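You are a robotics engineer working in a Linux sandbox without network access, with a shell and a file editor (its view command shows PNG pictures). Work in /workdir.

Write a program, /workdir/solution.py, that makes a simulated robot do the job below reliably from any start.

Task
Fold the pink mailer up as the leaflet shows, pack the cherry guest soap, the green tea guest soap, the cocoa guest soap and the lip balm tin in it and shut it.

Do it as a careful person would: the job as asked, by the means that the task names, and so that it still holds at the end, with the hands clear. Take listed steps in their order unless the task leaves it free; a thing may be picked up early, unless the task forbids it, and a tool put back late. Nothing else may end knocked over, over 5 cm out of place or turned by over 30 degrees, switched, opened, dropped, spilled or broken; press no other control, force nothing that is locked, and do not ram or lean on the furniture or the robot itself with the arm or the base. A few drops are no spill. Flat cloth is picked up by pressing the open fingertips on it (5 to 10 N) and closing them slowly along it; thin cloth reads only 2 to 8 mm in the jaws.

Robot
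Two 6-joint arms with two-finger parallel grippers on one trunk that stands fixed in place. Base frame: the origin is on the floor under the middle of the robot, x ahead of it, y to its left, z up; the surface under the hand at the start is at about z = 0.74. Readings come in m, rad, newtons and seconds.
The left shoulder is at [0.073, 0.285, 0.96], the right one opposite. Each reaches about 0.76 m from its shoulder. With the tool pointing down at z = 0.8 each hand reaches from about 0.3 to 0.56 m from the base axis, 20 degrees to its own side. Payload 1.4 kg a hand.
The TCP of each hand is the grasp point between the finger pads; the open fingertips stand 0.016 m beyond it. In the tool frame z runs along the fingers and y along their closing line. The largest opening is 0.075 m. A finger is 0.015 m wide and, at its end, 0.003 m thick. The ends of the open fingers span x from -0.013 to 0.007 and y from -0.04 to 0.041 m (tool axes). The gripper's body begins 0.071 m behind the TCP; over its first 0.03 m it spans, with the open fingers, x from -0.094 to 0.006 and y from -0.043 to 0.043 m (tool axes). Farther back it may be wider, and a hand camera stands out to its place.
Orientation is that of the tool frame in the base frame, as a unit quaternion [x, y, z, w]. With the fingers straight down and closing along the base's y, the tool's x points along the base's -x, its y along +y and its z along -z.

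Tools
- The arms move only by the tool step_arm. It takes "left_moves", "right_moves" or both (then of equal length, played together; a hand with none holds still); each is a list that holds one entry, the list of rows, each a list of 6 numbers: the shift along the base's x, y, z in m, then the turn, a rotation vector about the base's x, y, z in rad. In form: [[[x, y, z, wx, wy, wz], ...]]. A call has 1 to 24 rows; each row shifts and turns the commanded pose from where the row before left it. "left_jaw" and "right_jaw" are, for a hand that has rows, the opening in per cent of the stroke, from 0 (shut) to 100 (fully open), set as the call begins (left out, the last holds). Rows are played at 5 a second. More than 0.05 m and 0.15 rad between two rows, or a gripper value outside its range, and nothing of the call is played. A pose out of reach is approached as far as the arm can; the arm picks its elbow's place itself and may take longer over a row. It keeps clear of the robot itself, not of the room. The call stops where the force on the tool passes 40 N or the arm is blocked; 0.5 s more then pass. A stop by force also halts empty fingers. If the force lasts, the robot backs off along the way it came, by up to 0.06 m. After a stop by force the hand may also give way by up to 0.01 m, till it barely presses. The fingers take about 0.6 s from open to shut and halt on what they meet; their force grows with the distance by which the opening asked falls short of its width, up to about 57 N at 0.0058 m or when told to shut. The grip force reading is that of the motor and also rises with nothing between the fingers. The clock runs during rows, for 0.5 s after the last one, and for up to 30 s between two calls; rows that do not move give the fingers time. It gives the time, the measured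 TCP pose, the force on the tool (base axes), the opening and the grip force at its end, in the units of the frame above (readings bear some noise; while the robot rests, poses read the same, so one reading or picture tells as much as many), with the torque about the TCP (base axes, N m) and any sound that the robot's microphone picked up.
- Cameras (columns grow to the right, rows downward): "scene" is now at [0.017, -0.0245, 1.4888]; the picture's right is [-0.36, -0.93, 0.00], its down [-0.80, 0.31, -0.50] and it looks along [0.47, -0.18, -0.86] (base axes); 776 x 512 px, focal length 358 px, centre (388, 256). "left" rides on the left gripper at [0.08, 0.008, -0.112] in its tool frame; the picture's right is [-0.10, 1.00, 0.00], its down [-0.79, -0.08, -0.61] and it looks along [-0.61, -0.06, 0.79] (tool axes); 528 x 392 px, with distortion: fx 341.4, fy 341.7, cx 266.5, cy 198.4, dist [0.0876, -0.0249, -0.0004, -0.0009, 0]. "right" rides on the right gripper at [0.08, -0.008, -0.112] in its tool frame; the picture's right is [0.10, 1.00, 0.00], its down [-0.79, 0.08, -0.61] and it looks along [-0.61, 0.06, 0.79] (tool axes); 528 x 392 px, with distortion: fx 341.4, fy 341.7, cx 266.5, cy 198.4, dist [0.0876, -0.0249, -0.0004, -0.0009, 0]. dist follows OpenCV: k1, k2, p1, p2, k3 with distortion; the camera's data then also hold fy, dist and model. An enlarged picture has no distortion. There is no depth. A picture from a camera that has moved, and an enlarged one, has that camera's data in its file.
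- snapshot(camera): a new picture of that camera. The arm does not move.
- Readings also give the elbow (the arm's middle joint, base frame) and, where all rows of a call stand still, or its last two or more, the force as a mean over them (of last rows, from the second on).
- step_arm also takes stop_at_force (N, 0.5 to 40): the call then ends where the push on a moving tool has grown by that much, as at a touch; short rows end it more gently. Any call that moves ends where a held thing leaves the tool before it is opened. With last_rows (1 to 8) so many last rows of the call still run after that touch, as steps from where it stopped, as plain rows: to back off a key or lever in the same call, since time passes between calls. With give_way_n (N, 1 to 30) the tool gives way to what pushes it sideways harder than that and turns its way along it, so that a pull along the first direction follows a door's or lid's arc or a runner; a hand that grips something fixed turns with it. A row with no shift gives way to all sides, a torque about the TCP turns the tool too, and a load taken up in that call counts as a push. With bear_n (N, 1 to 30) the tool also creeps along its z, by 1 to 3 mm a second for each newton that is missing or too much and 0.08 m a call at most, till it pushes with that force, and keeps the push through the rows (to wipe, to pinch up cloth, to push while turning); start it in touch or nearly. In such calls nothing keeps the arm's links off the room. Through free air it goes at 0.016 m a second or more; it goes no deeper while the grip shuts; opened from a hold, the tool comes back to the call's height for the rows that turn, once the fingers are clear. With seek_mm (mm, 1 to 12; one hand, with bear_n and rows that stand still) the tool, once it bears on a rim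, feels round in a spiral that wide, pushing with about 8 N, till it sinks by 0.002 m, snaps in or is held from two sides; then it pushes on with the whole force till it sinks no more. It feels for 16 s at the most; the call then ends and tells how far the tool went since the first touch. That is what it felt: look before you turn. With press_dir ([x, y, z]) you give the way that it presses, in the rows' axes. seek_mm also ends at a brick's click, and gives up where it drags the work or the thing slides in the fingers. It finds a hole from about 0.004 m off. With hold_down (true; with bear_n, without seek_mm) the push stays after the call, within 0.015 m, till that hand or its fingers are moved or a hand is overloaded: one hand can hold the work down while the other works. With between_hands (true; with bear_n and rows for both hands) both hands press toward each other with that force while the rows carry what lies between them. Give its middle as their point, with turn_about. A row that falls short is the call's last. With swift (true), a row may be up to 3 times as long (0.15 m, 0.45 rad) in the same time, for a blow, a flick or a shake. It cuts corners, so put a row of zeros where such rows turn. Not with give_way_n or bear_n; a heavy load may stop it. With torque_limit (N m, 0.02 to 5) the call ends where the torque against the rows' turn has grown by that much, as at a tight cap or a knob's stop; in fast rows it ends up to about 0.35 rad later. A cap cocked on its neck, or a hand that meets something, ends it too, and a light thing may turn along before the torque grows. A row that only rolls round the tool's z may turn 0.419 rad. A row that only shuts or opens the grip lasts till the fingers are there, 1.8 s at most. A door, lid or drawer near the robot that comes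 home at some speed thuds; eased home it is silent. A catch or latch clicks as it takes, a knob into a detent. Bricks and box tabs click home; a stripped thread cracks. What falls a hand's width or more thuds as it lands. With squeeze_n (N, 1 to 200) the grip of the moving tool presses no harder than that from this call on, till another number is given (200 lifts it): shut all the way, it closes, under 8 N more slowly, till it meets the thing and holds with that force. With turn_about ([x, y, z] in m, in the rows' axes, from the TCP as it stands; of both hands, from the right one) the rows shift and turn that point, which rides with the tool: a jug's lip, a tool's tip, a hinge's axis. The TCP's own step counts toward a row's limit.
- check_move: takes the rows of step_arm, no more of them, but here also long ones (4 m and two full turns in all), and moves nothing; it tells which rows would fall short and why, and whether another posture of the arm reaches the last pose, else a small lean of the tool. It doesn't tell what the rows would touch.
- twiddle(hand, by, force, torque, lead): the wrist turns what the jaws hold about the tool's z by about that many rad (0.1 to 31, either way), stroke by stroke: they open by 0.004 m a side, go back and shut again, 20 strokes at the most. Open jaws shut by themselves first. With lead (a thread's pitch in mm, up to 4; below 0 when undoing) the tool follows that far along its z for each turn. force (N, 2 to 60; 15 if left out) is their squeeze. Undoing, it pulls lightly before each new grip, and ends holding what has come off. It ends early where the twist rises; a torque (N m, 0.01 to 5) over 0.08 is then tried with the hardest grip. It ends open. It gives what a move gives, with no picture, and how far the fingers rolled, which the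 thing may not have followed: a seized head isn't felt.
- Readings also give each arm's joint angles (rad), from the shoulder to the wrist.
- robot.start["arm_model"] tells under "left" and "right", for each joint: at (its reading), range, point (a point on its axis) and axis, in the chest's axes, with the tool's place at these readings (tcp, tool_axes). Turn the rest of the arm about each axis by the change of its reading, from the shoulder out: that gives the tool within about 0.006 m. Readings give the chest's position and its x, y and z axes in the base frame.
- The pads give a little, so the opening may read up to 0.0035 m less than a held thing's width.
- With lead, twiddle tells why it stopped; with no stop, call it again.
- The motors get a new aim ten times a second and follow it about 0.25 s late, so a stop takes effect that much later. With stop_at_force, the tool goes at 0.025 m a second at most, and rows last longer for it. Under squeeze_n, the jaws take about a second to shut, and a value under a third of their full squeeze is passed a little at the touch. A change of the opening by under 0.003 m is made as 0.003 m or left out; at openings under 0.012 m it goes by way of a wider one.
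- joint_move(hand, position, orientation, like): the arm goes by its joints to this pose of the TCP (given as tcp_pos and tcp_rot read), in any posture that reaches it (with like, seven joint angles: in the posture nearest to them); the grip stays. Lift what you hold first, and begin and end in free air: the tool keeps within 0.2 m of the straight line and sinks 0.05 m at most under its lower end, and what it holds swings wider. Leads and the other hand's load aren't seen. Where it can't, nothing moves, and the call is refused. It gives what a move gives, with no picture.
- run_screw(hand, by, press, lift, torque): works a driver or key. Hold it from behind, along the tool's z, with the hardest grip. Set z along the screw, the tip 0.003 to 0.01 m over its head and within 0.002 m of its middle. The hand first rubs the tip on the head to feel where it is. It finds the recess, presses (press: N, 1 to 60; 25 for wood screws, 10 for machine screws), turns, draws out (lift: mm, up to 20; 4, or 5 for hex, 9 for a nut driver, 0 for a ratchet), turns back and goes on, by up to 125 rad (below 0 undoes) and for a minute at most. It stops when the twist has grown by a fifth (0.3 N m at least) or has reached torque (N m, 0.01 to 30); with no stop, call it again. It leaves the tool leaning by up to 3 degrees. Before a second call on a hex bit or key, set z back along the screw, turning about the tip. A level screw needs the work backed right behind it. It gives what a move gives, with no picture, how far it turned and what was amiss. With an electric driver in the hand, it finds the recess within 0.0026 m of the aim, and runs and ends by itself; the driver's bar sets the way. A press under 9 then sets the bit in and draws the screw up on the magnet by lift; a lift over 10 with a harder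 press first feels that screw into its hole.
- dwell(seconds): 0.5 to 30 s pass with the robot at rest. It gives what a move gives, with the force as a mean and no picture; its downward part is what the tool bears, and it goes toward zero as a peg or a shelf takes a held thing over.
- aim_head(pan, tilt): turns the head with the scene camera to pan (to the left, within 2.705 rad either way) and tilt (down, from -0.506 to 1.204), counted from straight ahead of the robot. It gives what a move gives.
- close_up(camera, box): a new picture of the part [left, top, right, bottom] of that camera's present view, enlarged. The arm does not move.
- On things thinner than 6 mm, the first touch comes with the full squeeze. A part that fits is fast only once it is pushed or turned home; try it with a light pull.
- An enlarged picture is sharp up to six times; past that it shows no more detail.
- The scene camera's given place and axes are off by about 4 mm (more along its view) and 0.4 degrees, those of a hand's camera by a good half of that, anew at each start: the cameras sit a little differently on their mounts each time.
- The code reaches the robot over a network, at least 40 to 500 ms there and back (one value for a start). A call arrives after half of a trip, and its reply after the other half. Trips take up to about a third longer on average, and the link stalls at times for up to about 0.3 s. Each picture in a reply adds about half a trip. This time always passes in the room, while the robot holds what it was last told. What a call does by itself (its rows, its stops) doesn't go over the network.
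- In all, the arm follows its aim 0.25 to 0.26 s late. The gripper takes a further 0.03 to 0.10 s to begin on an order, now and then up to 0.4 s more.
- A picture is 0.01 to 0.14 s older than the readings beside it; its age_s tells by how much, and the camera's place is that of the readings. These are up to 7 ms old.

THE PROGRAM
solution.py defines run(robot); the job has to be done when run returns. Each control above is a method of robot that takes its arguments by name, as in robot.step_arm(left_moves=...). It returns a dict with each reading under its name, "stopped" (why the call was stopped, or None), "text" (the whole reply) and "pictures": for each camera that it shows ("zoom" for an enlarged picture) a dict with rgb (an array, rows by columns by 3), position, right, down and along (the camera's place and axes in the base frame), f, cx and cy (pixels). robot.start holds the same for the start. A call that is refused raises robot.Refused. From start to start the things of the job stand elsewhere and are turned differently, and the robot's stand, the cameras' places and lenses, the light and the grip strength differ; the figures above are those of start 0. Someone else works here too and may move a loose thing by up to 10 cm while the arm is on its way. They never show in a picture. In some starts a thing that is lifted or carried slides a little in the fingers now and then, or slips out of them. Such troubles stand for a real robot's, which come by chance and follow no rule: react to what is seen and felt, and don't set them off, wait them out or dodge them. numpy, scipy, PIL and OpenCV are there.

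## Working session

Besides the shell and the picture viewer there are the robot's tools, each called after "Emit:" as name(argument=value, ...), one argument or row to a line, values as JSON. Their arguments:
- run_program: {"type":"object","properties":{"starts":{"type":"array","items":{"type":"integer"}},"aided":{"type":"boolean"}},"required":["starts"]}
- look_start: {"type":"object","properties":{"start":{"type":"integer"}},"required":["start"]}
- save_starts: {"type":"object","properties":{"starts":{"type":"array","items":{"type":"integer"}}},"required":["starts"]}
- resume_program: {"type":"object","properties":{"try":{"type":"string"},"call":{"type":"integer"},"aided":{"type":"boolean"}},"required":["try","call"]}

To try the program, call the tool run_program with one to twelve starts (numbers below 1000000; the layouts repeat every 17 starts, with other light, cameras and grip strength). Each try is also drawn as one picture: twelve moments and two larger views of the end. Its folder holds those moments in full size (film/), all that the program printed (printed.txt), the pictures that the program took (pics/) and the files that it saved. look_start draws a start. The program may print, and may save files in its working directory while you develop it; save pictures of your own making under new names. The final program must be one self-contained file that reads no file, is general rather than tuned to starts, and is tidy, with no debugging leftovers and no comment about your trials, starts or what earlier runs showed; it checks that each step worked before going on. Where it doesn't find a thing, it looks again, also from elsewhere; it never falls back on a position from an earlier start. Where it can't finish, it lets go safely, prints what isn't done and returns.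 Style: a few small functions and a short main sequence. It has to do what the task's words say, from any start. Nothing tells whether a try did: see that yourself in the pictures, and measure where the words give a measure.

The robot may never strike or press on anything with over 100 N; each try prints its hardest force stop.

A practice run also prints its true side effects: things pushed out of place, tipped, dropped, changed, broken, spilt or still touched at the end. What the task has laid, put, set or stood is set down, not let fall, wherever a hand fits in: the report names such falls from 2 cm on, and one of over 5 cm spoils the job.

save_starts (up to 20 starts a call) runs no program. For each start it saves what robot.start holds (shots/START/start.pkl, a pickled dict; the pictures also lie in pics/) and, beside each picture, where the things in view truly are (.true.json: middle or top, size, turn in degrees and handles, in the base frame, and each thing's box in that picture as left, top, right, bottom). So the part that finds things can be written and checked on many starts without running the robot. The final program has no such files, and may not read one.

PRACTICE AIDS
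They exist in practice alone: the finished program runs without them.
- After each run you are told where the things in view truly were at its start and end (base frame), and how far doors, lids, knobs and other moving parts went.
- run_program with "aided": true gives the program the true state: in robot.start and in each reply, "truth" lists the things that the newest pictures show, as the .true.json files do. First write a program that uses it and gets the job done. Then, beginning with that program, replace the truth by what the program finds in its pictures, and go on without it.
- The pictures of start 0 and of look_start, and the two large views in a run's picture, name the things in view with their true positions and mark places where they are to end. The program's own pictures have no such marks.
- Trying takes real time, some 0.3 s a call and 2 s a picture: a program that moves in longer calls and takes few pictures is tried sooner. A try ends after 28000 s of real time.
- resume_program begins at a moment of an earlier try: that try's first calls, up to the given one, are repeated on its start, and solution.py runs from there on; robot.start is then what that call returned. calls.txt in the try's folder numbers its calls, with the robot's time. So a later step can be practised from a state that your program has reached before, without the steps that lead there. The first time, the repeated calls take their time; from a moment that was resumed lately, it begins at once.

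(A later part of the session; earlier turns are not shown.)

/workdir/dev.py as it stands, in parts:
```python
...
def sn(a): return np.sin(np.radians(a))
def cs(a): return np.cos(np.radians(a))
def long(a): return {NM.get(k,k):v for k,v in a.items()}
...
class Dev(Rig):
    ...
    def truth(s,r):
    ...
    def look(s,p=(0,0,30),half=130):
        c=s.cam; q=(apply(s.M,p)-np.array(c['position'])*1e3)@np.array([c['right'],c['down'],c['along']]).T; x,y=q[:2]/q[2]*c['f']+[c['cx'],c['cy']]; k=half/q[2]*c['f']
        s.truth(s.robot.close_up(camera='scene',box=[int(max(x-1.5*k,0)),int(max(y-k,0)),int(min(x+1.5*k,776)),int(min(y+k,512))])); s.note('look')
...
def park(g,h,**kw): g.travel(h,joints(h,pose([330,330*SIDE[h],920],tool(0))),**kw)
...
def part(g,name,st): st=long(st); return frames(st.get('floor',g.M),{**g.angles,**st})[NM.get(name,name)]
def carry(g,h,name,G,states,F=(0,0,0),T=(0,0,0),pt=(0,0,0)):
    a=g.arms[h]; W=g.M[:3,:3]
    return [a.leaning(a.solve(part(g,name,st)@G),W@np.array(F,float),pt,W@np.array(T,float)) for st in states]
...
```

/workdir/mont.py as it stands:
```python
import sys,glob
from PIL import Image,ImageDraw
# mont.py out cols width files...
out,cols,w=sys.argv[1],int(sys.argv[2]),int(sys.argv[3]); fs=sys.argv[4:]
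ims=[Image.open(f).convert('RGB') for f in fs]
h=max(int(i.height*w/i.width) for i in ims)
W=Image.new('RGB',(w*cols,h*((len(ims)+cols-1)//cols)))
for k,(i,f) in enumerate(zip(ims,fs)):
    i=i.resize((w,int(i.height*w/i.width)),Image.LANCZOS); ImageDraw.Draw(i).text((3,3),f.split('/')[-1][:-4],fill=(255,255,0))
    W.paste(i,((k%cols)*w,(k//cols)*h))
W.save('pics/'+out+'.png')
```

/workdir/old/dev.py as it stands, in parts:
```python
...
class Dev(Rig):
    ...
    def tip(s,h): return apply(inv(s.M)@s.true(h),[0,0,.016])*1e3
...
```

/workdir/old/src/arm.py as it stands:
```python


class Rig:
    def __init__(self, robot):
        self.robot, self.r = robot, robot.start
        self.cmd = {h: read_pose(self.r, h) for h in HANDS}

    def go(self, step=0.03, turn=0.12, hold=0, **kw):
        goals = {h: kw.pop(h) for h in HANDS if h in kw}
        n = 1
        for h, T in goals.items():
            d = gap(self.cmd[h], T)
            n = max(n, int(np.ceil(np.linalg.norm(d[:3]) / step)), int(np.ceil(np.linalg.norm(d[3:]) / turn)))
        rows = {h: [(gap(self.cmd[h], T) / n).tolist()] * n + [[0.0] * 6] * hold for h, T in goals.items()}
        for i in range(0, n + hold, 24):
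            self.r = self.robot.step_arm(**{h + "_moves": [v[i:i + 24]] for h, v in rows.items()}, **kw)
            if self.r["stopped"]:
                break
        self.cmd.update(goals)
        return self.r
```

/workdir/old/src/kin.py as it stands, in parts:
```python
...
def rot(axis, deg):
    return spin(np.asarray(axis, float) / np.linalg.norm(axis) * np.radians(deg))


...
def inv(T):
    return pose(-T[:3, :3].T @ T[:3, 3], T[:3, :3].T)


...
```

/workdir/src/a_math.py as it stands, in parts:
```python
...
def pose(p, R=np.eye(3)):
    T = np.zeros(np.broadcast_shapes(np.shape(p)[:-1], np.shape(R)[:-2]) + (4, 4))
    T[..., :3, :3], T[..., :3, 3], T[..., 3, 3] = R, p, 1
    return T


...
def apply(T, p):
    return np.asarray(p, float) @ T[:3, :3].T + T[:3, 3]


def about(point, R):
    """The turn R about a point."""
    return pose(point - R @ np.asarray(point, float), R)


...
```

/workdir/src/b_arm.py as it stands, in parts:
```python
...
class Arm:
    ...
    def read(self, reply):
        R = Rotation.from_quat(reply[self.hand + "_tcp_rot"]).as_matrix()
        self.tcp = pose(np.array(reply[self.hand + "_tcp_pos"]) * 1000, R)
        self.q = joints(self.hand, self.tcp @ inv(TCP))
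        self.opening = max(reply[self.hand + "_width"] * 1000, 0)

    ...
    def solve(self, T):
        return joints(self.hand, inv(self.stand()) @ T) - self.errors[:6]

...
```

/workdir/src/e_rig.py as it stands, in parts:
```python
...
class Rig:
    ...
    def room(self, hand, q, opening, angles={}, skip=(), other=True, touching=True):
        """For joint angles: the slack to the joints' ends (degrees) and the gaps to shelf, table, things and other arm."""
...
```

```bash
cd /workdir; cat dev.py
```

```text
import glob,pickle,os,copy,time
for _f in sorted(glob.glob('/workdir/src/*.py')): exec(compile(open(_f).read(),_f,'exec'))
np.set_printoptions(precision=1,suppress=True,linewidth=200)
NM={'F':'front','B':'back','LID':'lid','T':'tuck','lo':'left outer','lt':'left top','li':'left inner','ro':'right outer','rt':'right top','ri':'right inner','lfe':'left front ear','rfe':'right front ear','lbe':'left back ear','rbe':'right back ear','lw':'left wing','rw':'right wing'}
SN={v:k for k,v in NM.items()}
def tname(n):
    n=n[12:].replace(' wall','').replace('lid wing','wing'); return 'tuck' if 'tuck' in n else n
def sn(a): return np.sin(np.radians(a))
def cs(a): return np.cos(np.radians(a))
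def long(a): return {NM.get(k,k):v for k,v in a.items()}
class Spy:
    def __init__(s,robot,n): s.robot,s.n,s.start,s.Refused=robot,n,robot.start,robot.Refused
    def __getattr__(s,k):
        def f(**kw):
            s.n+=1
            return getattr(s.robot,k)(**kw)
        return f
class Dev(Rig):
    def __init__(s,robot,start,resume=None):
        Rig.__init__(s,Spy(robot,resume[1] if resume else 0)); s.log=open('log.txt','w'); s.states={}; s.last=None
        cal=pickle.load(open(f'/workdir/cal_{start}.pkl','rb'))
        for h in SIDE: e=cal[h][:17].copy(); e[12:15]*=1e3; s.arms[h].errors=e
        if resume:
            st=pickle.load(open(f'/workdir/runs/{resume[0]}/states.pkl','rb')); s.states={k:v for k,v in st.items() if k<=resume[1]}
            arms,s.M,s.cam,s.angles,s.clutter=copy.deepcopy(s.states[max(s.states)])
            for h in SIDE: s.arms[h].__dict__.update(arms[h])
        else: s.cam={k:v for k,v in robot.start['pictures']['scene'].items() if k!='rgb'}
        s.truth(robot.start)
    def truth(s,r):
        s.seen={}
        for t in r.get('truth') or []:
            if t['name']=='pink mailer':
                s.mt=(t['centre'],t['yaw'],t['tilt'])
                if not getattr(s,'frozen',0) and t['tilt']<3: s.M=pose([*np.array(t['centre'][:2])*1e3,740],rot(Z,t['yaw']+90))
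            elif 'now' in t: s.seen[tname(t['name'])]=t['now']
            elif 'board' in t['name']: s.clutter[t['name']]=prism([(-40,-100),(40,-100),(40,100),(-40,100)],0,26)@inv(pose([*np.array(t['centre'][:2])*1e3,740],rot(Z,t['yaw'])))
        s.changed={k:v for k,v in s.seen.items() if abs(v-s.angles.get(k,0))>.4}
        s.angles.update(s.changed)
    def at(s,h): return (inv(s.M)@s.arms[h].tip())[:3,3]
    def note(s,tag='',hands=()):
        o=f"{s.robot.n} {tag} "+' '.join(f"{h[0]}{s.at(h)} P{s.arms[h].push()@s.M[:3,:3]}"+(f" w{s.arms[h].opening:.1f}/{s.reply[h+'_finger_force']:.0f}" if s.arms[h].opening>1 else '') for h in hands)
        o+=' '+' '.join(f'{SN.get(k,k)}={v:g}' for k,v in s.changed.items())
        if s.last!=getattr(s,'mt',None): o+=f' M{s.mt}'; s.last=s.mt
        if hands:
            if s.reply['stopped']: o+=f" STOP {s.reply['stopped'][:260]}"
            for k,v in s.reply.items():
                if 'sound' in k or 'micro' in k or 'reach' in k or 'heard' in k: o+=f' [{k}: {v}]'
        print(o,file=s.log,flush=True)
        s.states[s.robot.n]=copy.deepcopy(({h:vars(a) for h,a in s.arms.items()},s.M,s.cam,s.angles,s.clutter)); pickle.dump(s.states,open('states.pkl','wb'))
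    def play(s,paths,tag='',**kw):
        ok=Rig.play(s,paths,**kw); s.truth(s.reply); s.note(tag,list(paths))
        if any('out of reach' in k for k in s.reply): raise Exception('reach')
        return ok
    def q(s,h,p,R): return s.arms[h].solve(s.M@pose(p,R))
    def mv(s,h,p,R,tag='',F=(0,0,0),**kw):
        return s.go(h,s.arms[h].leaning(s.q(h,p,R),s.M[:3,:3]@F),tag=tag,**kw)
    def fly(s,h,p,R,jaw=None): s.travel(h,s.q(h,p,R),jaw)
    def press(s,h,F,tag='press',q=None,**kw):
        a=s.arms[h]; s.go(h,a.leaning(a.q if q is None else q,s.M[:3,:3]@F),tag=tag,**kw)
    def servo(s,h,p,R,tag='',n=1,cap=12,**kw):
        a=s.arms[h]
        for i in range(n):
            s.go(h,s.q(h,p,R)+(a.aim-a.q)*(1 if i else .9),tag=tag,**kw)
            if norm(a.push())>cap: return False
            if norm(s.at(h)-p)<1.5: break
        return True
    def hold(s,h,p,R,N=20,jaw=0,up=30):
        s.fly(h,(*p,up),R,jaw); s.mv(h,(*p,6),R); s.mv(h,(*p,0),R,F=[0,0,-5]); s.press(h,[0,0,-N])
    def look(s,p=(0,0,30),half=130):
        c=s.cam; q=(apply(s.M,p)-np.array(c['position'])*1e3)@np.array([c['right'],c['down'],c['along']]).T; x,y=q[:2]/q[2]*c['f']+[c['cx'],c['cy']]; k=half/q[2]*c['f']
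        s.truth(s.robot.close_up(camera='scene',box=[int(max(x-1.5*k,0)),int(max(y-k,0)),int(min(x+1.5*k,776)),int(min(y+k,512))])); s.note('look')
    def snap(s,c='scene'): s.truth(s.robot.snapshot(camera=c)); s.note('snap')
    def pt(s,name,p,**kw): return apply(frames(np.eye(4),{**s.angles,**long(kw)})[NM.get(name,name)],p)
    def pick(s,h,keys,pref=None,opening=0,other=True,skip=(),cands=None):
        "keys: (tip, angles[, turn])"
        R=ANY_WAY if cands is None else np.array(cands)
        sc=np.zeros(len(R)) if pref is None else pref(R)
        idx=np.nonzero(sc>-50)[0]; m=np.full((len(idx),5),999.)
        for k in keys:
            P=k[0](R[idx]) if callable(k[0]) else k[0]
            m=np.minimum(m,s.room(h,s.q(h,P,(k[2] if len(k)>2 else np.eye(3))@R[idx]),opening,long(k[1]),[NM.get(k,k) for k in skip],other))
        v=np.minimum(m/[12,25,15,12,30],1).min(1)*10+sc[idx]+np.minimum(m/[30,50,30,30,60],1).sum(1)*.3
        i=v.argmax(); B=R[idx[i]]
        print('   pick',h,f'lean {np.degrees(np.arccos(-B[2,2])):.0f} toward {np.degrees(np.arctan2(B[1,2],B[0,2])):.0f} x-az {np.degrees(np.arctan2(B[1,0],B[0,0])):.0f}',m[i],file=s.log,flush=True)
        return B
    def pinch(s,h,A,d,R0,tilt,w=63,N=22,S=12,look=False,slide=8):
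        "A: tip place of inner finger (2d), d: unit direction toward the edge"
        d=np.array([*d,0.]); ax=np.cross(d,Z); A=np.array([*A,3.]); arm=s.arms[h]
        def at(a,w,dz=0): Rt=rot(ax,a); return A+Rt@d*w/2+[0,0,dz],Rt@R0
        s.fly(h,*at(-2.5,w,30),jaw=75); s.servo(h,*at(-2.5,w,10),n=3)
        s.mv(h,*at(-2.5,w,0),F=[0,0,-6]); s.mv(h,*at(-2.5,w,0),F=[0,0,-N])
        s.go(h,jaw=w-slide,rest=3,squeeze_n=200); s.go(h,jaw=0,rest=4,squeeze_n=S)
        w2=arm.opening; A=A+d*(w-w2-2); side=np.sign(R0[:,1]@d)
        for a in np.linspace(0,tilt,4)[1:]:
            s.go(h,arm.leaning(s.q(h,*at(a,w2+2)),[0,0,-N],[0,-side*w2/2,0],s.M[:3,:3]@ax*150),tag=f'tilt{a:.0f}',turn=.1)
        if look: s.look(at(0,w)[0],90)
        s.mv(h,*at(tilt,w2,3),'open',jaw=75,rest=2); 
        p,R=at(tilt,w2,10); s.mv(h,p-R[:,2]*25,R,'off')
TWO=[rot(Z,y)@rot(Y,l)@DOWN for y in range(0,360,15) for l in range(-50,51,10)]

def drag(s,h,P,R,goal,N=8):
    s.hold(h,P,R,N=N,jaw=75); a=s.arms[h]; T=a.tip(); D=goal@inv(s.M); d=gap(s.M,goal); way=[]
    for f in np.linspace(0,1,5)[1:]:
        Mi=pose(s.M[:3,3]+f*d[:3],spin(f*d[3:])@s.M[:3,:3]); way.append(a.leaning(a.solve(Mi@inv(s.M)@T),np.r_[d[:2]/norm(d[:2])*N*.45*(f<1),-N]))
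    s.go(h,*way,tag='drag',step=15)
def arc(s,h,hold,R,panel,P,angs,Rad,T,N,ff=.5,tag='',off=np.zeros(3),**kw):
    a=s.arms[h]; b=s.arms[OTHER[h]]; name=NM.get(panel,panel); par,at,ax,_=PANELS[name]; A=[];B=[]
    for an,r,t in zip(angs,np.broadcast_to(Rad,len(angs)),np.broadcast_to(T,len(angs))):
        p=s.pt(panel,P,**{panel:an}); c=s.pt(par,[*at,1.5]); w=frames(np.eye(4),s.angles)[par][:3,:3]@ax
        rad=p-c; rad-=w*(rad@w); rad/=norm(rad); F=s.M[:3,:3]@(-r*rad+t*np.cross(w,rad))
        A.append(a.leaning(s.q(h,p+off,R),F,R.T@-off)); B.append(b.leaning(hold,[*(-ff*F[:2]),-N]))
    return s.play({h:A,OTHER[h]:B},tag=tag or f'arc{angs[-1]}',**kw)
Dev.drag=drag; Dev.arc=arc

def pinch(s,h,E,d,R0,tilt,N,S,Rp,L=63,M=250,steps=(10,20,30,38),inset=8):
    "E: point on the edge (2d), d: outward unit direction"
    d=np.array([*d,0.]); ax=np.cross(d,Z); arm=s.arms[h]; side=np.sign(R0[:,1]@d); W=s.M[:3,:3]; name=None
    A=np.array([*E,3.])-d*(L+inset)
    def at(a,w,dz=0): Rt=rot(ax,a); return A+Rt@d*w/2+[0,0,dz],Rt@R0
    s.fly(h,*at(-2.5,75,25),jaw=75); s.servo(h,*at(-2.5,75,9),n=3)
    s.go(h,arm.leaning(s.q(h,*at(-2.5,75)),[0,0,-6],[0,-side*18,0]))
    w=L+inset
    s.go(h,arm.leaning(s.q(h,*at(-2.5,w)),[0,0,-N],[0,-side*24,0]),arm.leaning(s.q(h,*at(-2.5,w)),[0,0,-N]-W@d*Rp,[0,-side*30,0]),rest=1)
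    s.go(h,jaw=0,rest=5,squeeze_n=S,tag=f'N{N} S{S} R{Rp}')
    for a in steps:
        s.go(h,arm.leaning(s.q(h,*at(a,w)),[0,0,-N]-W@d*Rp,[0,-side*w/2,0],W@ax*M*min(1,a/25)),tag=f'tilt{a:.0f}',turn=.06)
        if arm.opening<40: break
    s.go(h,s.q(h,*at(a,w,3)),jaw=75,rest=1); p,R=at(a,w,10); s.mv(h,p-R[:,2]*20,R,'off')
Dev.pinch=pinch

HOLDS=np.array([tool(y,l,t) for l in range(0,51,10) for t in range(0,360 if l else 1,20) for y in range(0,360,30)])
def lean_many(h,q,F):
    fr=chain(h,q); sg=SIDE[h]
    J=np.stack([np.cross(f[:,:3,:3]@ax,fr[6][:,:3,3]-f[:,:3,3]) for f,ax in zip(fr,(-sg*Z,Y,Y,Y,-sg*X,-sg*Z))],1)
    return J@np.array(F,float)/STIFFNESS
def holder(s,h,spots,keys,N=15,skip=(),opening=0):
    "keys: (q of the other arm, its opening, angles)"
    a=s.arms[h]; b=s.arms[OTHER[h]]; t0=time.time()
    P=np.array([(*p[:2],3.) for p in spots]); cost=np.repeat([p[2] if len(p)>2 else 0 for p in spots],len(HOLDS))
    T=pose(P[:,None],HOLDS[None]).reshape(-1,4,4); q=a.solve(s.M@T)
    dq=lean_many(h,q,[0,0,-N]); lag=abs(dq[:,3:5]).max(1)
    ok=(np.minimum(q-LOW,HIGH-q).min(1)>.12)&(np.minimum(q+dq-LOW,HIGH-q-dq).min(1)>.08)&(lag<.135); T,q,dq,lag,cost=T[ok],q[ok],dq[ok],lag[ok],cost[ok]
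    m=np.full((len(q),5),999.); B=a.balls(q,opening); C=spheres(h,q+dq,opening)
    for qo,op,ang in keys:
        m=np.minimum(m,s.room(h,q,opening,long(ang),skip,False)); m[:,4]=np.minimum(m[:,4],np.minimum(arm_gap(B,b.balls(qo,op))+5,arm_gap(C,spheres(b.hand,qo,op))))
    v=np.minimum(m/[15,25,12,10,35],1).min(1)*10+np.minimum(m/[30,50,30,30,60],1).sum(1)*.3-lag*5-cost
    i=v.argmax(); R=T[i,:3,:3]
    print('   holder',h,T[i,:2,3],f'lean {np.degrees(np.arccos(-R[2,2])):.0f} toward {np.degrees(np.arctan2(R[1,2],R[0,2])):.0f} lag {lag[i]:.2f}',m[i],f'{time.time()-t0:.1f}s',file=s.log,flush=True)
    return T[i,:2,3],R
def hold(s,h,p,R,N=15,jaw=0,up=25):
    a=s.arms[h]; s.fly(h,(*p,up),R,jaw); s.go(h,s.q(h,(*p,9),R)+(a.aim-a.q)*.5)
    s.go(h,a.leaning(s.q(h,(*p,2),R),[0,0,-4]),step=4,turn=.02); s.press(h,[0,0,-N],step=8,turn=.06); return a.q
Dev.holder=holder; Dev.hold=hold

class Walk:
    def __init__(k,g,h,E,d,R0,w=40):
        k.g,k.h,k.E,k.d,k.R0,k.w=g,h,np.array([*E,1.]),np.array([*d,0.]),R0,w; side=np.sign(R0[:,1]@k.d)
        k.S=np.array([6,side*w/2,0]); k.L=np.array([-6,side*w/2,0]); k.ax=np.cross(k.d,Z)
    def ori(k,psi,gam,lam): R0=k.R0; return rot(k.ax,-lam)@rot(np.cross(R0[:,0],Z),-gam)@rot(np.cross(R0[:,0],-k.d),-psi)@R0
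    def q(k,p,R,pt): return k.g.q(k.h,p-R@pt,R)
    def step(k,p,R,F,tag,pt,hq=None,N=15,**kw):
        g=k.g; arm=g.arms[k.h]; F=g.M[:3,:3]@np.array(F,float); P={k.h:[arm.leaning(k.q(p,R,pt),F,pt)]}
        if hq is not None: P[OTHER[k.h]]=[g.arms[OTHER[k.h]].leaning(hq,[*(-.4*F[:2]),-N])]
        g.play(P,tag=tag,**{'step':6,'turn':.08,**kw})
        T=inv(g.M)@arm.tip(); print('      S',apply(T,k.S),'L',apply(T,k.L),file=g.log)
    def run(k,Rad=4,lift=10,lam=32,hq=None,N=15,gam=25):
        g,h,E,d,L=k.g,k.h,k.E,k.d,k.L; arm=g.arms[h]; R=k.ori(7,0,6)
        g.servo(h,E+d*8+[0,0,10]-R@L,R,n=2)
        g.go(h,arm.leaning(k.q(E+d*6-Z,R,L),[0,0,-3],L),step=4,turn=.02)
        k.step(E-Z,R,-d*Rad-2*Z,'butt',L,hq,N,rest=1)
        k.step(E+lift*Z,R,-d*Rad+.5*Z,'lift',L,hq,N)
        k.step(E+lift*Z,k.ori(7,gam,6),-d*Rad+.5*Z,'roll',L,hq,N)
        k.step(E+(lift-3)*Z,k.ori(0,gam,lam),-d*Rad+.5*Z,'lean',L,hq,N)

class Fake:
    Refused=Exception
    def __init__(s,n):
        s.start=pickle.load(open(f'/workdir/shots/{n}/start.pkl','rb'))
        import json; j=json.load(open(f'/workdir/shots/{n}/pics/000_scene.true.json')); s.start['truth']=j if isinstance(j,list) else j.get('things',j)
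def offline(n):
    import sys; os.makedirs('/tmp/off',exist_ok=True); os.chdir('/tmp/off')
    g=Dev(Fake(n),14); g.log=sys.stdout
    for a in g.arms.values(): a.errors[:]=0
    return g

def trial(k,hq,N,Rad=5,lift=8,psi=7,gam=25,lam0=6,lam=30,psi2=-3,sg=1,turn=.14,pre=0):
    "sg=1: L leads and S drops; -1: S leads and L drops"
    g,h,E,d=k.g,k.h,k.E,k.d; arm=g.arms[h]; o=g.arms[OTHER[h]]; A,B=(k.L,k.S)[::sg]; W=g.M[:3,:3]
    ori=lambda p,ga,l:k.ori(sg*p,sg*ga,l)
    lean=lambda p,R,F,pt:arm.leaning(k.q(p,R,pt),W@np.array(F,float),pt)
    R=ori(psi,pre,lam0); log=g.log; g.log=open('detail.txt','a')
    g.go(h,k.q(E+d*10+10*Z,R,A))
    g.go(h,lean(E+d*7-Z,R,[0,0,-3],A),step=4,turn=.02)
    H=o.leaning(hq,[*(.4*Rad*(W@d)[:2]),-N])
    g.play({h:[lean(E-Z,R,-d*Rad-2*Z,A)],o.hand:[H]},step=8,turn=.06); z0=apply(inv(g.M)@arm.tip(),A)
    F=-d*Rad+.5*Z; top=E+lift*Z
    way=[lean(top,R,F+3*Z,A),lean(top,ori(psi,gam,lam0),F+2*Z,A),lean(top,ori(psi2,gam,lam),F*.6+2*Z,A)]
    g.go(h,*way,turn=turn); b1=g.angles.get('back',0); p1=apply(inv(g.M)@arm.tip(),B)
    g.go(h,lean(E+2*Z,ori(psi2,gam,lam),-d*3,B),step=10); b2=g.angles.get('back',0); p2=apply(inv(g.M)@arm.tip(),B)
    g.go(h,k.q(E+d*20+8*Z,ori(psi2,gam,lam),B))
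    g.log=log; print(f'R{Rad} lift{lift} psi{psi} gam{gam} lam0={lam0} sg{sg} pre{pre}: butt',z0,'walk',b1,p1,'under',b2,p2,'rest',g.angles.get('back',0),g.angles.get('front',0),g.mt,file=log,flush=True)

def pinch2(s,h,E,d,R0,N,S,L=60,inset=7,M=70,steps=(10,25,40,55),fly=True):
    d=np.array([*d,0.]); ax=np.cross(d,Z); arm=s.arms[h]; side=np.sign(R0[:,1]@d); W=s.M[:3,:3]
    A=np.array([*E,3.])-d*(L+inset); w=L+inset
    def at(a,w,dz=0): Rt=rot(ax,a); return A+Rt@d*w/2+[0,0,dz],Rt@R0
    if fly: s.fly(h,*at(-2.5,75,25),jaw=75)
    s.servo(h,*at(-2.5,75,9),n=2)
    s.go(h,arm.leaning(s.q(h,*at(-2.5,75,-1)),[0,0,-5]),step=4,turn=.02)
    s.go(h,arm.leaning(s.q(h,*at(-2.5,75)),[0,0,-N],[0,-side*24,0]),step=8,turn=.06)
    s.go(h,arm.leaning(s.q(h,*at(-2.5,w)),[0,0,-N],[0,-side*24,0]),jaw=0,rest=6,squeeze_n=S,tag=f'N{N} S{S}')
    for a in steps:
        r=L*np.array([cs(a),sn(a)])+[inset,0]; t=np.degrees(np.arctan2(r[1],r[0]))
        s.go(h,arm.leaning(s.q(h,*at(t,norm(r))),[0,0,-N],[0,-side*w/2,0],W@ax*M*min(1,a/25)),tag=f'tilt{a:.0f}',turn=.08)
        if arm.opening<40: break
    s.go(h,s.q(h,*at(t,w,3)),jaw=75,rest=1,squeeze_n=200); p,R=at(t,w,10); s.mv(h,p-R[:,2]*30,R,'off')
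Dev.pinch2=pinch2

def cam(k,hq,N,Rad=3,psi=8,gam=30,lam0=9,lam=32,psi2=-3,sg=1,turn=.08,Fz=2,pan='back',lift=0):
    g,h,E,d=k.g,k.h,k.E*[1,1,0],k.d; arm=g.arms[h]; o=g.arms[OTHER[h]]; A,B=(k.L,k.S)[::sg]; W=g.M[:3,:3]
    ori=lambda p,ga,l:k.ori(sg*p,sg*ga,l)
    lean=lambda p,R,F,pt:arm.leaning(k.q(p,R,pt),W@np.array(F,float),pt)
    R=ori(psi,0,lam0); log=g.log; g.log=open('detail.txt','a')
    g.go(h,k.q(E+d*14+8*Z,R,A),jaw=k.w)
    g.go(h,lean(E+d*9-Z,R,[0,0,-3],A),step=5,turn=.03)
    H=o.leaning(hq,[*(.4*Rad*(W@d)[:2]),-N]); F=-d*(Rad+.4*Fz)-Fz*Z
    g.play({h:[lean(E-Z,R,F,A)],o.hand:[H]},step=8,turn=.06); T=inv(g.M)@arm.tip(); z0=apply(T,A); P=apply(T,B)
    st=lambda:f"{g.angles.get(pan,0):.1f}/{g.angles.get('front' if pan=='back' else pan.replace('outer','inner'),0):.1f}"
    up=lift*Z
    way=[lean(P+up,R,F*[1,1,-.5],B)] if lift else []
    way+=[lean(P+up,ori(psi,gam*.7,lam0),F,B),lean(P+up,ori(psi2,gam,lam),F,B)]
    g.go(h,*way,turn=turn); b1=st(); p1=apply(inv(g.M)@arm.tip(),B)
    g.go(h,lean(E-d*6,ori(psi2,gam,lam+8),-d*3.5-Z,B),step=8); b2=st(); p2=apply(inv(g.M)@arm.tip(),B)
    g.go(h,k.q(E+d*15+6*Z,ori(psi2,gam,lam-10),B))
    r=st()
    g.go(h,k.q(E-d*12+25*Z,ori(0,0,15),B)); g.go(h,lean(E-d*12+Z,ori(0,0,15),[0,0,-4],B),step=8); g.go(h,k.q(E+25*Z,ori(0,0,15),B))
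    g.log=log; print(f'R{Rad} psi{psi} gam{gam} lam0={lam0} sg{sg} lift{lift} turn{turn}: butt',z0,'cam',b1,p1,'up',b2,p2,'rest',r,'flat',st(),file=log,flush=True)

def enter(k,hq,N,Rad=5.5,psi=8,gam=28,lam0=9,lam=34,sg=1,lam2=40):
    g,h,E,d=k.g,k.h,k.E*[1,1,0],k.d; arm=g.arms[h]; o=g.arms[OTHER[h]]; A,B=(k.L,k.S)[::sg]; W=g.M[:3,:3]
    ori=lambda p,ga,l:k.ori(sg*p,sg*ga,l)
    lean=lambda p,R,F,pt:arm.leaning(k.q(p,R,pt),W@np.array(F,float),pt)
    R=ori(psi,0,lam0)
    g.travel(h,k.q(E+d*12+25*Z,R,A),jaw=75); g.go(h,k.q(E+d*12+8*Z,R,A)+(arm.aim-arm.q)*.5)
    g.go(h,lean(E+d*9-Z,R,[0,0,-3],A),step=5,turn=.03)
    H=o.leaning(hq,[*(.4*Rad*(W@d)[:2]),-N]); F=-d*(Rad+.8)-2*Z
    g.play({h:[lean(E-Z,R,F,A)],o.hand:[H]},step=8,turn=.06,tag='butt'); P=apply(inv(g.M)@arm.tip(),B)
    g.go(h,lean(P,ori(psi,gam*.7,lam0),F,B),lean(P,ori(-3,gam,lam),F,B),lean(P,ori(0,gam,lam2),F*.8,B),turn=.11,tag='cam')
def swung(p,b,f): return apply(about([64,0,1.5],rot(Y,b))@frames(np.eye(4),{'front':f})['front'],p)
def park(g,h,**kw): g.travel(h,joints(h,pose([330,330*SIDE[h],920],tool(0))),**kw)
def leave(g,h,up=30,**kw):
    a=g.arms[h]; g.go(h,a.q,a.solve(pose(up*Z)@a.tip()),tag='leave',**kw)

def part(g,name,st): st=long(st); return frames(st.get('floor',g.M),{**g.angles,**st})[NM.get(name,name)]
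def carry(g,h,name,G,states,F=(0,0,0),T=(0,0,0),pt=(0,0,0)):
    a=g.arms[h]; W=g.M[:3,:3]
    return [a.leaning(a.solve(part(g,name,st)@G),W@np.array(F,float),pt,W@np.array(T,float)) for st in states]
def tipped(M,b,at=-64): return M@about([at,0,0],rot(Y,b))
def rolled(M,b,at): return M@about([0,at,0],rot(X,b))
def grip(p,ang,flip):
    "hand pose in the flat drawing: pointing along azimuth ang in the card's plane"
    z=rot(Z,ang)@X; y=Z*flip; return pose([*p,1.5],np.c_[np.cross(y,z),y,z])

GOOD=np.array([14,25,12,10,30.])
def worry(m): 
    x=np.maximum(1-m/GOOD,0); return (x*x*8+x*2).sum(-1)+np.maximum(1-m/(2.5*GOOD),0).sum(-1)*.3
FING=np.array([(x,y*s_,z) for z,xs,y in ((0,(-6,6),3),(-10,(-14,6),4),(-20,(-23,6),5.5),(-30,(-31,6),7),(-42,(-41,6),11)) for x in xs for s_ in (1,-1)],float)
def key(g,panel,P,st,also=(),cost=None,back=0,Rs=ANY_WAY,face=-1):
    "the closed fingers under a panel"
    T=part(g,panel,st); W=g.M[:3,:3]; R=W@Rs; Rl=T[:3,:3].T@R; pts=np.array([*P,0])+FING@Rl.transpose(0,2,1)
    ins=np.min([(pts[...,:2]@PRISMS[NM.get(n,n)][:8,:2].T+PRISMS[NM.get(n,n)][:8,3]).max(-1) for n in (panel,*also)],0)<2
    t=np.where(ins,-face*pts[...,2],-99).max(1)+back
    tip=np.c_[np.tile(P,(len(R),1)),face*t+(3 if face>0 else 0)]
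    c=np.where(-face*Rl[:,2,2]>-.72,0,np.inf)+t/40+(0 if cost is None else cost(Rs))
    return dict(T=pose(apply(T,tip),R),c=c,st=long(st),n=-face*T[:3,2])
def sweep(g,h,keys,opening=0,other=False,skip=(),K=150,wd=1.5):
    a=g.arms[h]; best=None; t0=time.time()
    for k in keys:
        q=a.solve(k['T']); ok=(np.minimum(q-LOW,HIGH-q).min(1)>.08)&np.isfinite(k['c']); q=q[ok]; idx=np.nonzero(ok)[0]
        m=g.room(h,q,k.get('w',opening),k['st'],[NM.get(n,n) for n in k.get('skip',skip)],other); c=worry(m)+k['c'][ok]
        if best is not None:
            D=(q*q).sum(1)[:,None]+(pq*pq).sum(1)-2*q@pq.T; D=D*wd+best; frm=D.argmin(1); c=c+D.min(1)
        else: frm=np.zeros(len(q),int)
        top=np.argsort(c)[:K*4]; best,pq=c[top],q[top]; k.update(q=pq,frm=frm[top],m=m[top],idx=idx[top])
    i=0; out=[]
    for k in keys[::-1]:
        R=g.M[:3,:3].T@k['T'][k['idx'][i],:3,:3]; out.append((k['q'][i],f"lean {np.degrees(np.arccos(-R[2,2])):.0f} to {np.degrees(np.arctan2(R[1,2],R[0,2])):.0f} x{np.degrees(np.arctan2(R[1,0],R[0,0])):.0f} {k['m'][i]}")); i=k['frm'][i]
    print(f'   sweep {h} cost {best[0]:.1f} {time.time()-t0:.1f}s',*['\n       '+o[1] for o in out[::-1]],file=g.log,flush=True)
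    return [o[0] for o in out[::-1]],best[0]
def back_keys(g,h,B0):
    s=SIDE[h]; wn=h+' wing'; ks=[key(g,'lid',(195,s*175),{'B':B0},(wn,),back=0)]
    ks=[key(g,'lid',(195,s*v),{'B':B,'LID':L},(wn,),back=bk) for B,L,v,bk in ((B0,0,125,8),(B0+12,6,115,0),(50,13,108,0),(72,13,98,0),(92,13,85,0),(108,13,78,0))]
    return ks
```

```bash
cd /workdir; cat runs/044_start14/solution.py; echo ------; cat runs/046_start14/solution.py; echo -----; cat runs/044_start14/log.txt; cat runs/046_start14/log.txt; cat last.sh
```

```text
exec(open('/workdir/dev.py').read())
def run(robot):
    g=Dev(robot,14); h='left'; o='right'; arm=g.arms[h]; N=17
    k=Walk(g,h,(-127,50),(-1,0),tool(-90),w=75); E=k.E; W=g.M[:3,:3]
    def at(b,f,D,gam,lam,w): 
        pt=np.array([0,np.sign(k.L[1])*w/2,-D]); return k.q(swung(E,b,f),k.ori(0,gam,lam),pt),pt
    keys=[(k.q(E,k.ori(7,0,9),k.L),k.w,{}),(k.q(E,k.ori(0,30,38),k.L),k.w,{}),(k.q(E+[42,0,18],k.ori(7,0,1),k.L),k.w,{}),(at(45,8,30,0,35,30)[0],30,{}),(at(30,8,30,0,35,75)[0],75,{})]
    P,H=g.holder(o,[(u,v,abs(v-E[1])/40) for u in (95,) for v in (0,10,20,30,40,50)],keys,N=N)
    hq=g.hold(o,P,H,N=N)
    enter(k,hq,N); g.frozen=1
    def sw(b,f,D,gam,lam,w,R,**kw):
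        q,pt=at(b,f,D,gam,lam,w); F=rot(Y,b)@[R,0,1.3]; return arm.leaning(q,W@F,pt)
    g.go(h,sw(8,3,8,25,40,75,3),sw(16,5,12,15,40,75,3),step=15,tag='b16')
    g.go(h,sw(30,8,25,0,40,75,2),step=20,tag='b30')
    g.look((-60,30,80),120)
    g.go(h,sw(42,8,32,0,38,25,1),jaw=25,step=20,tag='b42')
    g.go(h,sw(42,8,32,0,40,3,0),jaw=0,rest=2,tag='grip')
    g.look((0,0,80),190)
------
exec(open('/workdir/dev.py').read())
def run(robot):
    g=Dev(robot,14,('044_start14',9)); h='left'; o='right'; arm=g.arms[h]; g.M=pose([412,-109,740],rot(Z,-19)); g.frozen=1
    k=Walk(g,h,(-127,54),(-1,0),tool(-90),w=75); E=k.E; W=g.M[:3,:3]
    def at(b,f,D,gam,lam,w): 
        pt=np.array([0,np.sign(k.L[1])*w/2,-D]); return k.q(swung(E,b,f),k.ori(0,gam,lam),pt),pt
    def sw(b,f,D,gam,lam,w,R,**kw):
        q,pt=at(b,f,D,gam,lam,w); F=rot(Y,b)@[R,0,1.3]; return arm.leaning(q,W@F,pt)
    g.go(h,sw(8,3,8,25,40,75,3),sw(16,5,12,25,40,75,3),sw(30,8,25,25,40,75,2),step=20,tag='b30')
    g.go(h,sw(44,8,38,25,38,25,1),jaw=25,step=20,tag='b42')
    g.go(h,sw(44,8,38,25,38,3,0),jaw=0,rest=2,tag='grip')
    G=inv(part(g,'F',{'floor':g.M@about([64,0,1.5],rot(Y,g.angles['back']))}))@arm.tip(); print(G,file=g.log)
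    leave(g,o,60); park(g,o)
    g.M=pose([400,-105,740],rot(Z,-19))
    g.go(h,*carry(g,h,'F',G,[{'floor':g.M@about([64,0,1.5],rot(Y,b)),'F':f} for b,f in ((25,35),(8,60))],F=[0,0,-1],T=[0,200,0]),*carry(g,h,'F',G,[{'F':f} for f in (80,95,108)],F=[0,0,-4],T=[0,250,0]),tag='fold')
    g.look((0,0,60),190)
    g.go(h,*carry(g,h,'F',G,[{'F':85}],F=[0,0,-1]),tag='relax')
    g.frozen=0; g.truth(g.reply); g.note()
    G=inv(part(g,'F',{}))@arm.tip(); print(G,file=g.log)
    pickle.dump(G,open('/workdir/G.pkl','wb'))
-----
   holder right [95. 10.] lean 30 toward 100 lag 0.13 [ 44.3 227.5  30.6  27.6  36.2] 0.3s
1  r[93.2  2.6 27.2] P[-0.1  0.9 -0.2]  M([0.412, -0.109, 0.741], -109.0, 0)
2  r[95.6  9.7 11. ] P[-0.   0.8 -0.7] 
3  r[95.7  7.9  4. ] P[-0.1  0.5 -3.8]  M([0.412, -0.109, 0.742], -109.0, 0)
4 press r[96.3  5.3  1.9] P[ -0.2   0.2 -16.5] 
5  l[-99.3  61.7  37.4] P[ 0.6  0.  -0.9] w75.0/0 
6  l[-100.9   60.5   16.9] P[ 0.4  0.1 -0.8] w75.0/0 
7  l[-101.5   62.1    3.6] P[ 0.3  0.1 -1.2] w74.8/0 
8 butt l[-87.7  61.1   5.6] P[ 5.4  0.1 -0.6] w75.0/0 r[93.9  5.9  1.5] P[ -2.   -0.3 -16.2] 
9 cam l[-92.5  57.8  30.8] P[2.5 1.3 1.9] w75.0/0 B=3.4 F=0.8 lo=0.5 M([0.412, -0.109, 0.745], -109.0, 3)
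10 b16 l[-85.5  56.3  63.3] P[-1.2  0.3  4.8] w75.0/0 B=12.7 F=4.2 lo=1.1 M([0.413, -0.109, 0.756], -109.0, 13)
11 b30 l[-61.5  58.4 103.6] P[ 1.6 -0.4  2.8] w75.0/0 B=27.3 F=5.8 ro=1.3 M([0.419, -0.111, 0.771], -109.0, 28)
12 look  
13 b42 l[-44.3  52.9 119.3] P[ 0.9 -0.1  1. ] w25.3/0 B=42.1 M([0.428, -0.114, 0.785], -109.0, 42)
14 grip l[-47.8  50.6 116.6] P[ 1.  -0.4  1.9] w2.2/59 B=44.4 M([0.43, -0.115, 0.787], -109.0, 45)
15 look  
10 b30 l[-70.2  52.7  89.3] P[ 2.8 -0.4  1.6] w75.0/0 B=22 F=5.7 lo=1.2 M([0.416, -0.11, 0.766], -109.0, 22)
11 b42 l[-40.6  41.7 121.2] P[ 4.  -1.3 -2.3] w25.3/1 B=43.3 ro=1.3 M([0.429, -0.115, 0.786], -109.0, 44)
12 grip l[-42.1  40.  120.5] P[ 3.2 -1.3 -1.2] w2.2/59 B=46.8 F=5.2 M([0.431, -0.116, 0.789], -109.0, 47)
[[  0.4  -0.    0.9 -95.6]
 [  0.9   0.   -0.4  40. ]
 [ -0.    1.    0.    2.8]
 [  0.    0.    0.    1. ]]
13 leave r[90.6  5.5 52.3] P[ 0.2 -1.2  1.3] F=6.5 B=37.1 LID=5 M([0.44, -0.123, 0.799], -109.0, 44)
14  r[   3.  -235.8  174.2] P[-0.5 -0.2  0.9] 
15 fold l[-53.4  38.2  31.9] P[-0.8  0.4 -2.2] w2.2/59 F=106.7 lo=0.7 B=17.6 ro=0.7 M([0.403, -0.108, 0.742], -108.0, 0)
16 look   M([0.403, -0.108, 0.741], -108.0, 0)
17 relax l[-63.6  38.7  33.6] P[ 1.  -0.8 -3.9] w2.2/59 F=85.2 M([0.403, -0.107, 0.742], -109.0, 0)
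17   
[[  0.4   0.    0.9 -96.3]
 [  0.9   0.   -0.4  39.6]
 [ -0.    1.    0.    1.1]
 [  0.    0.    0.    1. ]]
d=$(ls -d runs/* | sort | tail -1); echo $d; cat $d/log.txt; f=$(ls $d/pics/*zoom*.png 2>/dev/null | grep -v /000_); [ -n "$f" ] && python3 mont.py m ${1:-2} ${2:-600} $f
```

```bash
cd /workdir
cat > solution.py <<'E'
exec(open('/workdir/dev.py').read())
def run(robot):
    g=Dev(robot,14,('046_start14',12)); h='left'; o='right'; arm=g.arms[h]; g.M=pose([412,-109,740],rot(Z,-19)); g.frozen=1
    up=lambda b,f:{'floor':g.M@about([64,0,1.5],rot(Y,b)),'F':f,'B':b}
    G=inv(part(g,'F',up(g.angles['back'],g.angles['front'])))@arm.tip(); pt=apply(inv(G),[-64,40,1.5])
    def sw(b,f,P): 
        H=(250+P*128*cs(b))/(128*sn(b)); q=carry(g,h,'F',G,[up(b,f)],F=[H,0,-P],pt=pt)[0]
        print(b,g.room(h,q,3,long(up(b,f)),['front']),g.room(o,g.arms[o].q,0,long(up(b,f)),other=False),file=g.log); return q
    g.go(h,sw(62,3,2),sw(80,0,4),tag='b80'); g.look((60,0,90),190)
    g.go(h,sw(80,0,11),tag='press')
    a=g.arms[o]; T=a.tip(); g.go(o,a.q,a.solve(pose(g.M[:3,:3]@[5,-40,30])@T),a.solve(pose(g.M[:3,:3]@[0,-120,100])@T),tag='leave')
    park(g,o)
    g.go(h,sw(95,0,10),tag='b95'); g.go(h,sw(108,0,8),tag='b108');  g.look((60,0,90),190)
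    g.go(h,*carry(g,h,'F',G,[up(80,0)],F=[0,0,-2]),tag='b80')
    g.M=pose([400,-105,740],rot(Z,-19))
    g.go(h,*carry(g,h,'F',G,[up(b,f) for b,f in ((60,0),(44,10),(25,35),(8,60))],F=[0,0,-1],T=[0,150,0]),*carry(g,h,'F',G,[{'F':f} for f in (80,95,108)],F=[0,0,-4],T=[0,250,0]),tag='fold')
    g.go(h,*carry(g,h,'F',G,[{'F':88}],F=[0,0,-2]),tag='relax')
    g.frozen=0; g.truth(g.reply); g.look((0,0,90),190)
    G=inv(part(g,'F',{}))@arm.tip(); print(G,file=g.log)
    pickle.dump(G,open('/workdir/G.pkl','wb'))
E
```

```text
(no output)
```

Emit:
resume_program(
  try="runs/046_start14",
  call=12,
  aided=true,
)

```text
start 14: the program crashed; ended at 32 s after 6 calls; force stops 0; side effects: mailer front is still touched; picture: runs/047_start14/film.png
truly, at the start (base frame, m): pink mailer middle [0.412, -0.109, 0.741], turned -109.0 degrees; cherry guest soap middle [0.509, 0.232, 0.757], turned 64.0 degrees; pink mailer inside top [0.416, -0.11, 0.743], turned -109.0 degrees; green tea guest soap middle [0.419, 0.276, 0.757], turned 64.0 degrees; cocoa guest soap middle [0.371, -0.4, 0.757], turned -90.0 degrees; lip balm tin middle [0.471, -0.4, 0.757], turned -90.0 degrees; pink mailer right outer wall middle [0.367, -0.236, 0.741], turned to 0.0 degrees (shut 90.0, open 0.0); pink mailer right wall top middle [0.356, -0.269, 0.741], turned to 0.0 degrees (shut 90.0, open 0.0); pink mailer right inner wall middle [0.344, -0.302, 0.741], turned to 0.0 degrees (shut 90.0, open 0.0); pink mailer right back ear middle [0.458, -0.261, 0.741], turned to 0.0 degrees (shut 90.0, open 0.0); pink mailer right front ear middle [0.28, -0.199, 0.741], turned to -0.0 degrees (shut 90.0, open 0.0); sample board middle [0.421, -0.4, 0.744], turned -90.0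 degrees; pink mailer back wall middle [0.502, -0.14, 0.741], turned to -0.0 degrees (shut 90.0, open 0.0); pink mailer front wall middle [0.322, -0.077, 0.741], turned to 0.0 degrees (shut 90.0, open 0.0); pink mailer right lid wing middle [0.554, -0.281, 0.741], turned to 0.0 degrees (shut 90.0, open 0.0); pink mailer left front ear middle [0.365, 0.044, 0.741], turned to -0.0 degrees (shut 90.0, open 0.0)
truly, at the end (base frame, m): pink mailer middle [0.418, -0.064, 0.897], turned -109.0 degrees; cherry guest soap middle [0.509, 0.232, 0.757], turned 64.0 degrees; pink mailer inside top [0.42, -0.064, 0.894], turned -109.0 degrees; green tea guest soap middle [0.419, 0.276, 0.757], turned 64.0 degrees; cocoa guest soap middle [0.371, -0.4, 0.757], turned -90.0 degrees; lip balm tin middle [0.471, -0.4, 0.757], turned -90.0 degrees; pink mailer front wall middle [0.402, -0.065, 0.991], turned to 4.3 degrees (shut 90.0, open 0.0); pink mailer left front ear middle [0.443, 0.056, 0.999], turned to -0.0 degrees (shut 90.0, open 0.0); pink mailer right inner wall middle [0.353, -0.257, 0.884], turned to -0.0 degrees (shut 90.0, open 0.0); pink mailer right wall top middle [0.364, -0.225, 0.886], turned to -0.0 degrees (shut 90.0, open 0.0); pink mailer left outer wall middle [0.462, 0.063, 0.907], turned to 1.3 degrees (shut 90.0, open 0.0); pink mailer right outer wall middle [0.375, -0.192, 0.888], turned to 0.4 degrees (shut 90.0, open 0.0); pink mailer right front ear middle [0.361, -0.187, 0.981], turned to -0.0 degrees (shut 90.0, open 0.0); pink mailer left wall top middle [0.473, 0.096, 0.909], turned to -0.0 degrees (shut 90.0, open 0.0); pink mailer left inner wall middle [0.485, 0.128, 0.912], turned to -0.0 degrees (shut 90.0, open 0.0); pink mailer back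 wall middle [0.458, -0.072, 0.822], turned to 55.6 degrees (shut 90.0, open 0.0)
truly, parts that move: pink mailer right outer wall turns from 90 (shut) to 0 (open) degrees: 0 at the start, 0 to 1.3 on the way, 0.4 at the end; pink mailer right wall top turns from 90 (shut) to 0 (open) degrees: 0 at the start, 0 to 0 on the way, -0 at the end; pink mailer right inner wall turns from 90 (shut) to 0 (open) degrees: 0 at the start, 0 to 0 on the way, -0 at the end; pink mailer right back ear turns from 90 (shut) to 0 (open) degrees: 0 at the start, 0 to 0 on the way, 0 at the end; pink mailer right front ear turns from 90 (shut) to 0 (open) degrees: -0 at the start, -0 to -0 on the way, -0 at the end; pink mailer back wall turns from 90 (shut) to 0 (open) degrees: -0 at the start, -0 to 80.5 on the way, 55.6 at the end; pink mailer front wall turns from 90 (shut) to 0 (open) degrees: 0 at the start, -0.6 to 6.1 on the way, 4.3 at the end; pink mailer right lid wing turns from 90 (shut) to 0 (open) degrees: 0 at the start, 0 to 0.1 on the way, 0.1 at the end
Traceback (most recent call last):
  File "solution.py", line 13, in run
    g.go(h,sw(95,0,10),tag='b95'); g.go(h,sw(108,0,8),tag='b108');  g.look((60,0,90),190)
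    ~~~~^^^^^^^^^^^^^^^^^^^^^^^^^
  File "/workdir/src/e_rig.py", line 73, in go
    return self.play({hand: path or [self.arms[hand].aim]}, **options)
           ~~~~~~~~~^^^^^^^^^^^^^^^^^^^^^^^^^^^^^^^^^^^^^^^^^^^^^^^^^^
  File "<string>", line 52, in play
Exception: reach
```

```bash
cd /workdir; sh last.sh 3 500
```

```text
runs/047_start14
62 [ 51.7 160.  170.1  23.9  86. ] [ 44.6 225.6  29.9  18.5  99. ]
80 [ 11.4 228.8 174.2  15.4  38.2] [ 44.6 225.6  29.9  -8.3  99. ]
13 b80 l[ 38.3  42.  158.9] P[ 1.   0.7 -0.4] w2.2/60 B=80.3 F=-0.6 M([0.462, -0.127, 0.805], -109.0, 80)
14 look  
80 [ 12.8 215.1 141.7   4.4  39.9] [ 44.6 225.8  29.9  -8.1  99. ]
15 press l[ 38.8  42.5 157.8] P[ 3.5 -0.1 -9.9] w2.2/59  M([0.463, -0.127, 0.805], -109.0, 81)
16 leave r[  95.5 -116.2   98.5] P[-0.1  0.2  0.8] ro=0.4
17  r[   0.9 -239.1  175.8] P[-0.2 -0.1  1.4] 
95 [-423.9  181.3  295.3  218.3  262.1] [ 22.3 139.8 208.6  73.3  99. ]
18 b95 l[-24.8  78.7 255.1] P[0. 0. 0.] w2.2/59 F=4.3 B=55.6 M([0.418, -0.064, 0.897], -109.0, 80) [left hand out of reach, approached as far as the arm can: row 6 (row 6: joint 4 at its end (1 is at the shoulder); short by 0.011 m and 0.0 rad)]
```

```bash
cd /workdir; cat > solution.py <<'E'
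exec(open('/workdir/dev.py').read())
def run(robot):
    g=Dev(robot,14,('047_start14',17)); h='left'; o='right'; arm=g.arms[h]; M0=g.M=pose([412,-109,740],rot(Z,-19)); g.frozen=1
    up=lambda b,f:{'floor':g.M@about([64,0,1.5],rot(Y,b)),'F':f,'B':b}
    G=inv(part(g,'F',up(g.angles['back'],g.angles['front'])))@arm.tip(); pt=apply(inv(G),[-64,40,1.5]); print(G,file=g.log)
    def sw(b,f,P): 
        H=(250+P*128*cs(b))/(128*sn(b)); q=carry(g,h,'F',G,[up(b,f)],F=[min(H,.4*P),0,-P],pt=pt)[0]
        print(b,g.room(h,q,3,long(up(b,f)),['front']),file=g.log); return q
    g.go(h,*carry(g,h,'F',G,[up(60,0)],F=[0,0,-1]),tag='b60')
    g.M=M0@pose([-120,0,0])
    g.go(h,*carry(g,h,'F',G,[up(60,0)],F=[-1,0,-1]),tag='shift')
    g.go(h,sw(70,5,5),sw(82,0,10),tag='b82')
    g.go(h,sw(95,0,10),tag='b95'); g.go(h,sw(108,-4,8),tag='b108');  g.look((60,0,90),190)
    g.go(h,*carry(g,h,'F',G,[up(80,0)],F=[0,0,-2]),tag='b80')
    way=[]
    for b,f,u in ((62,0,-90),(44,10,-50),(25,35,-20),(8,60,-10)):
        g.M=M0@pose([u,0,0]); way+=carry(g,h,'F',G,[up(b,f)],F=[0,0,-1],T=[0,150,0])
    g.go(h,*way,*carry(g,h,'F',G,[{'F':f} for f in (80,95,108)],F=[0,0,-4],T=[0,250,0]),tag='fold')
    g.go(h,*carry(g,h,'F',G,[{'F':88}],F=[0,0,-2]),tag='relax')
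    g.frozen=0; g.truth(g.reply); g.look((0,0,90),190)
    G=inv(part(g,'F',{}))@arm.tip(); print(G,file=g.log)
    pickle.dump(G,open('/workdir/G.pkl','wb'))
E
```

```text
(no output)
```

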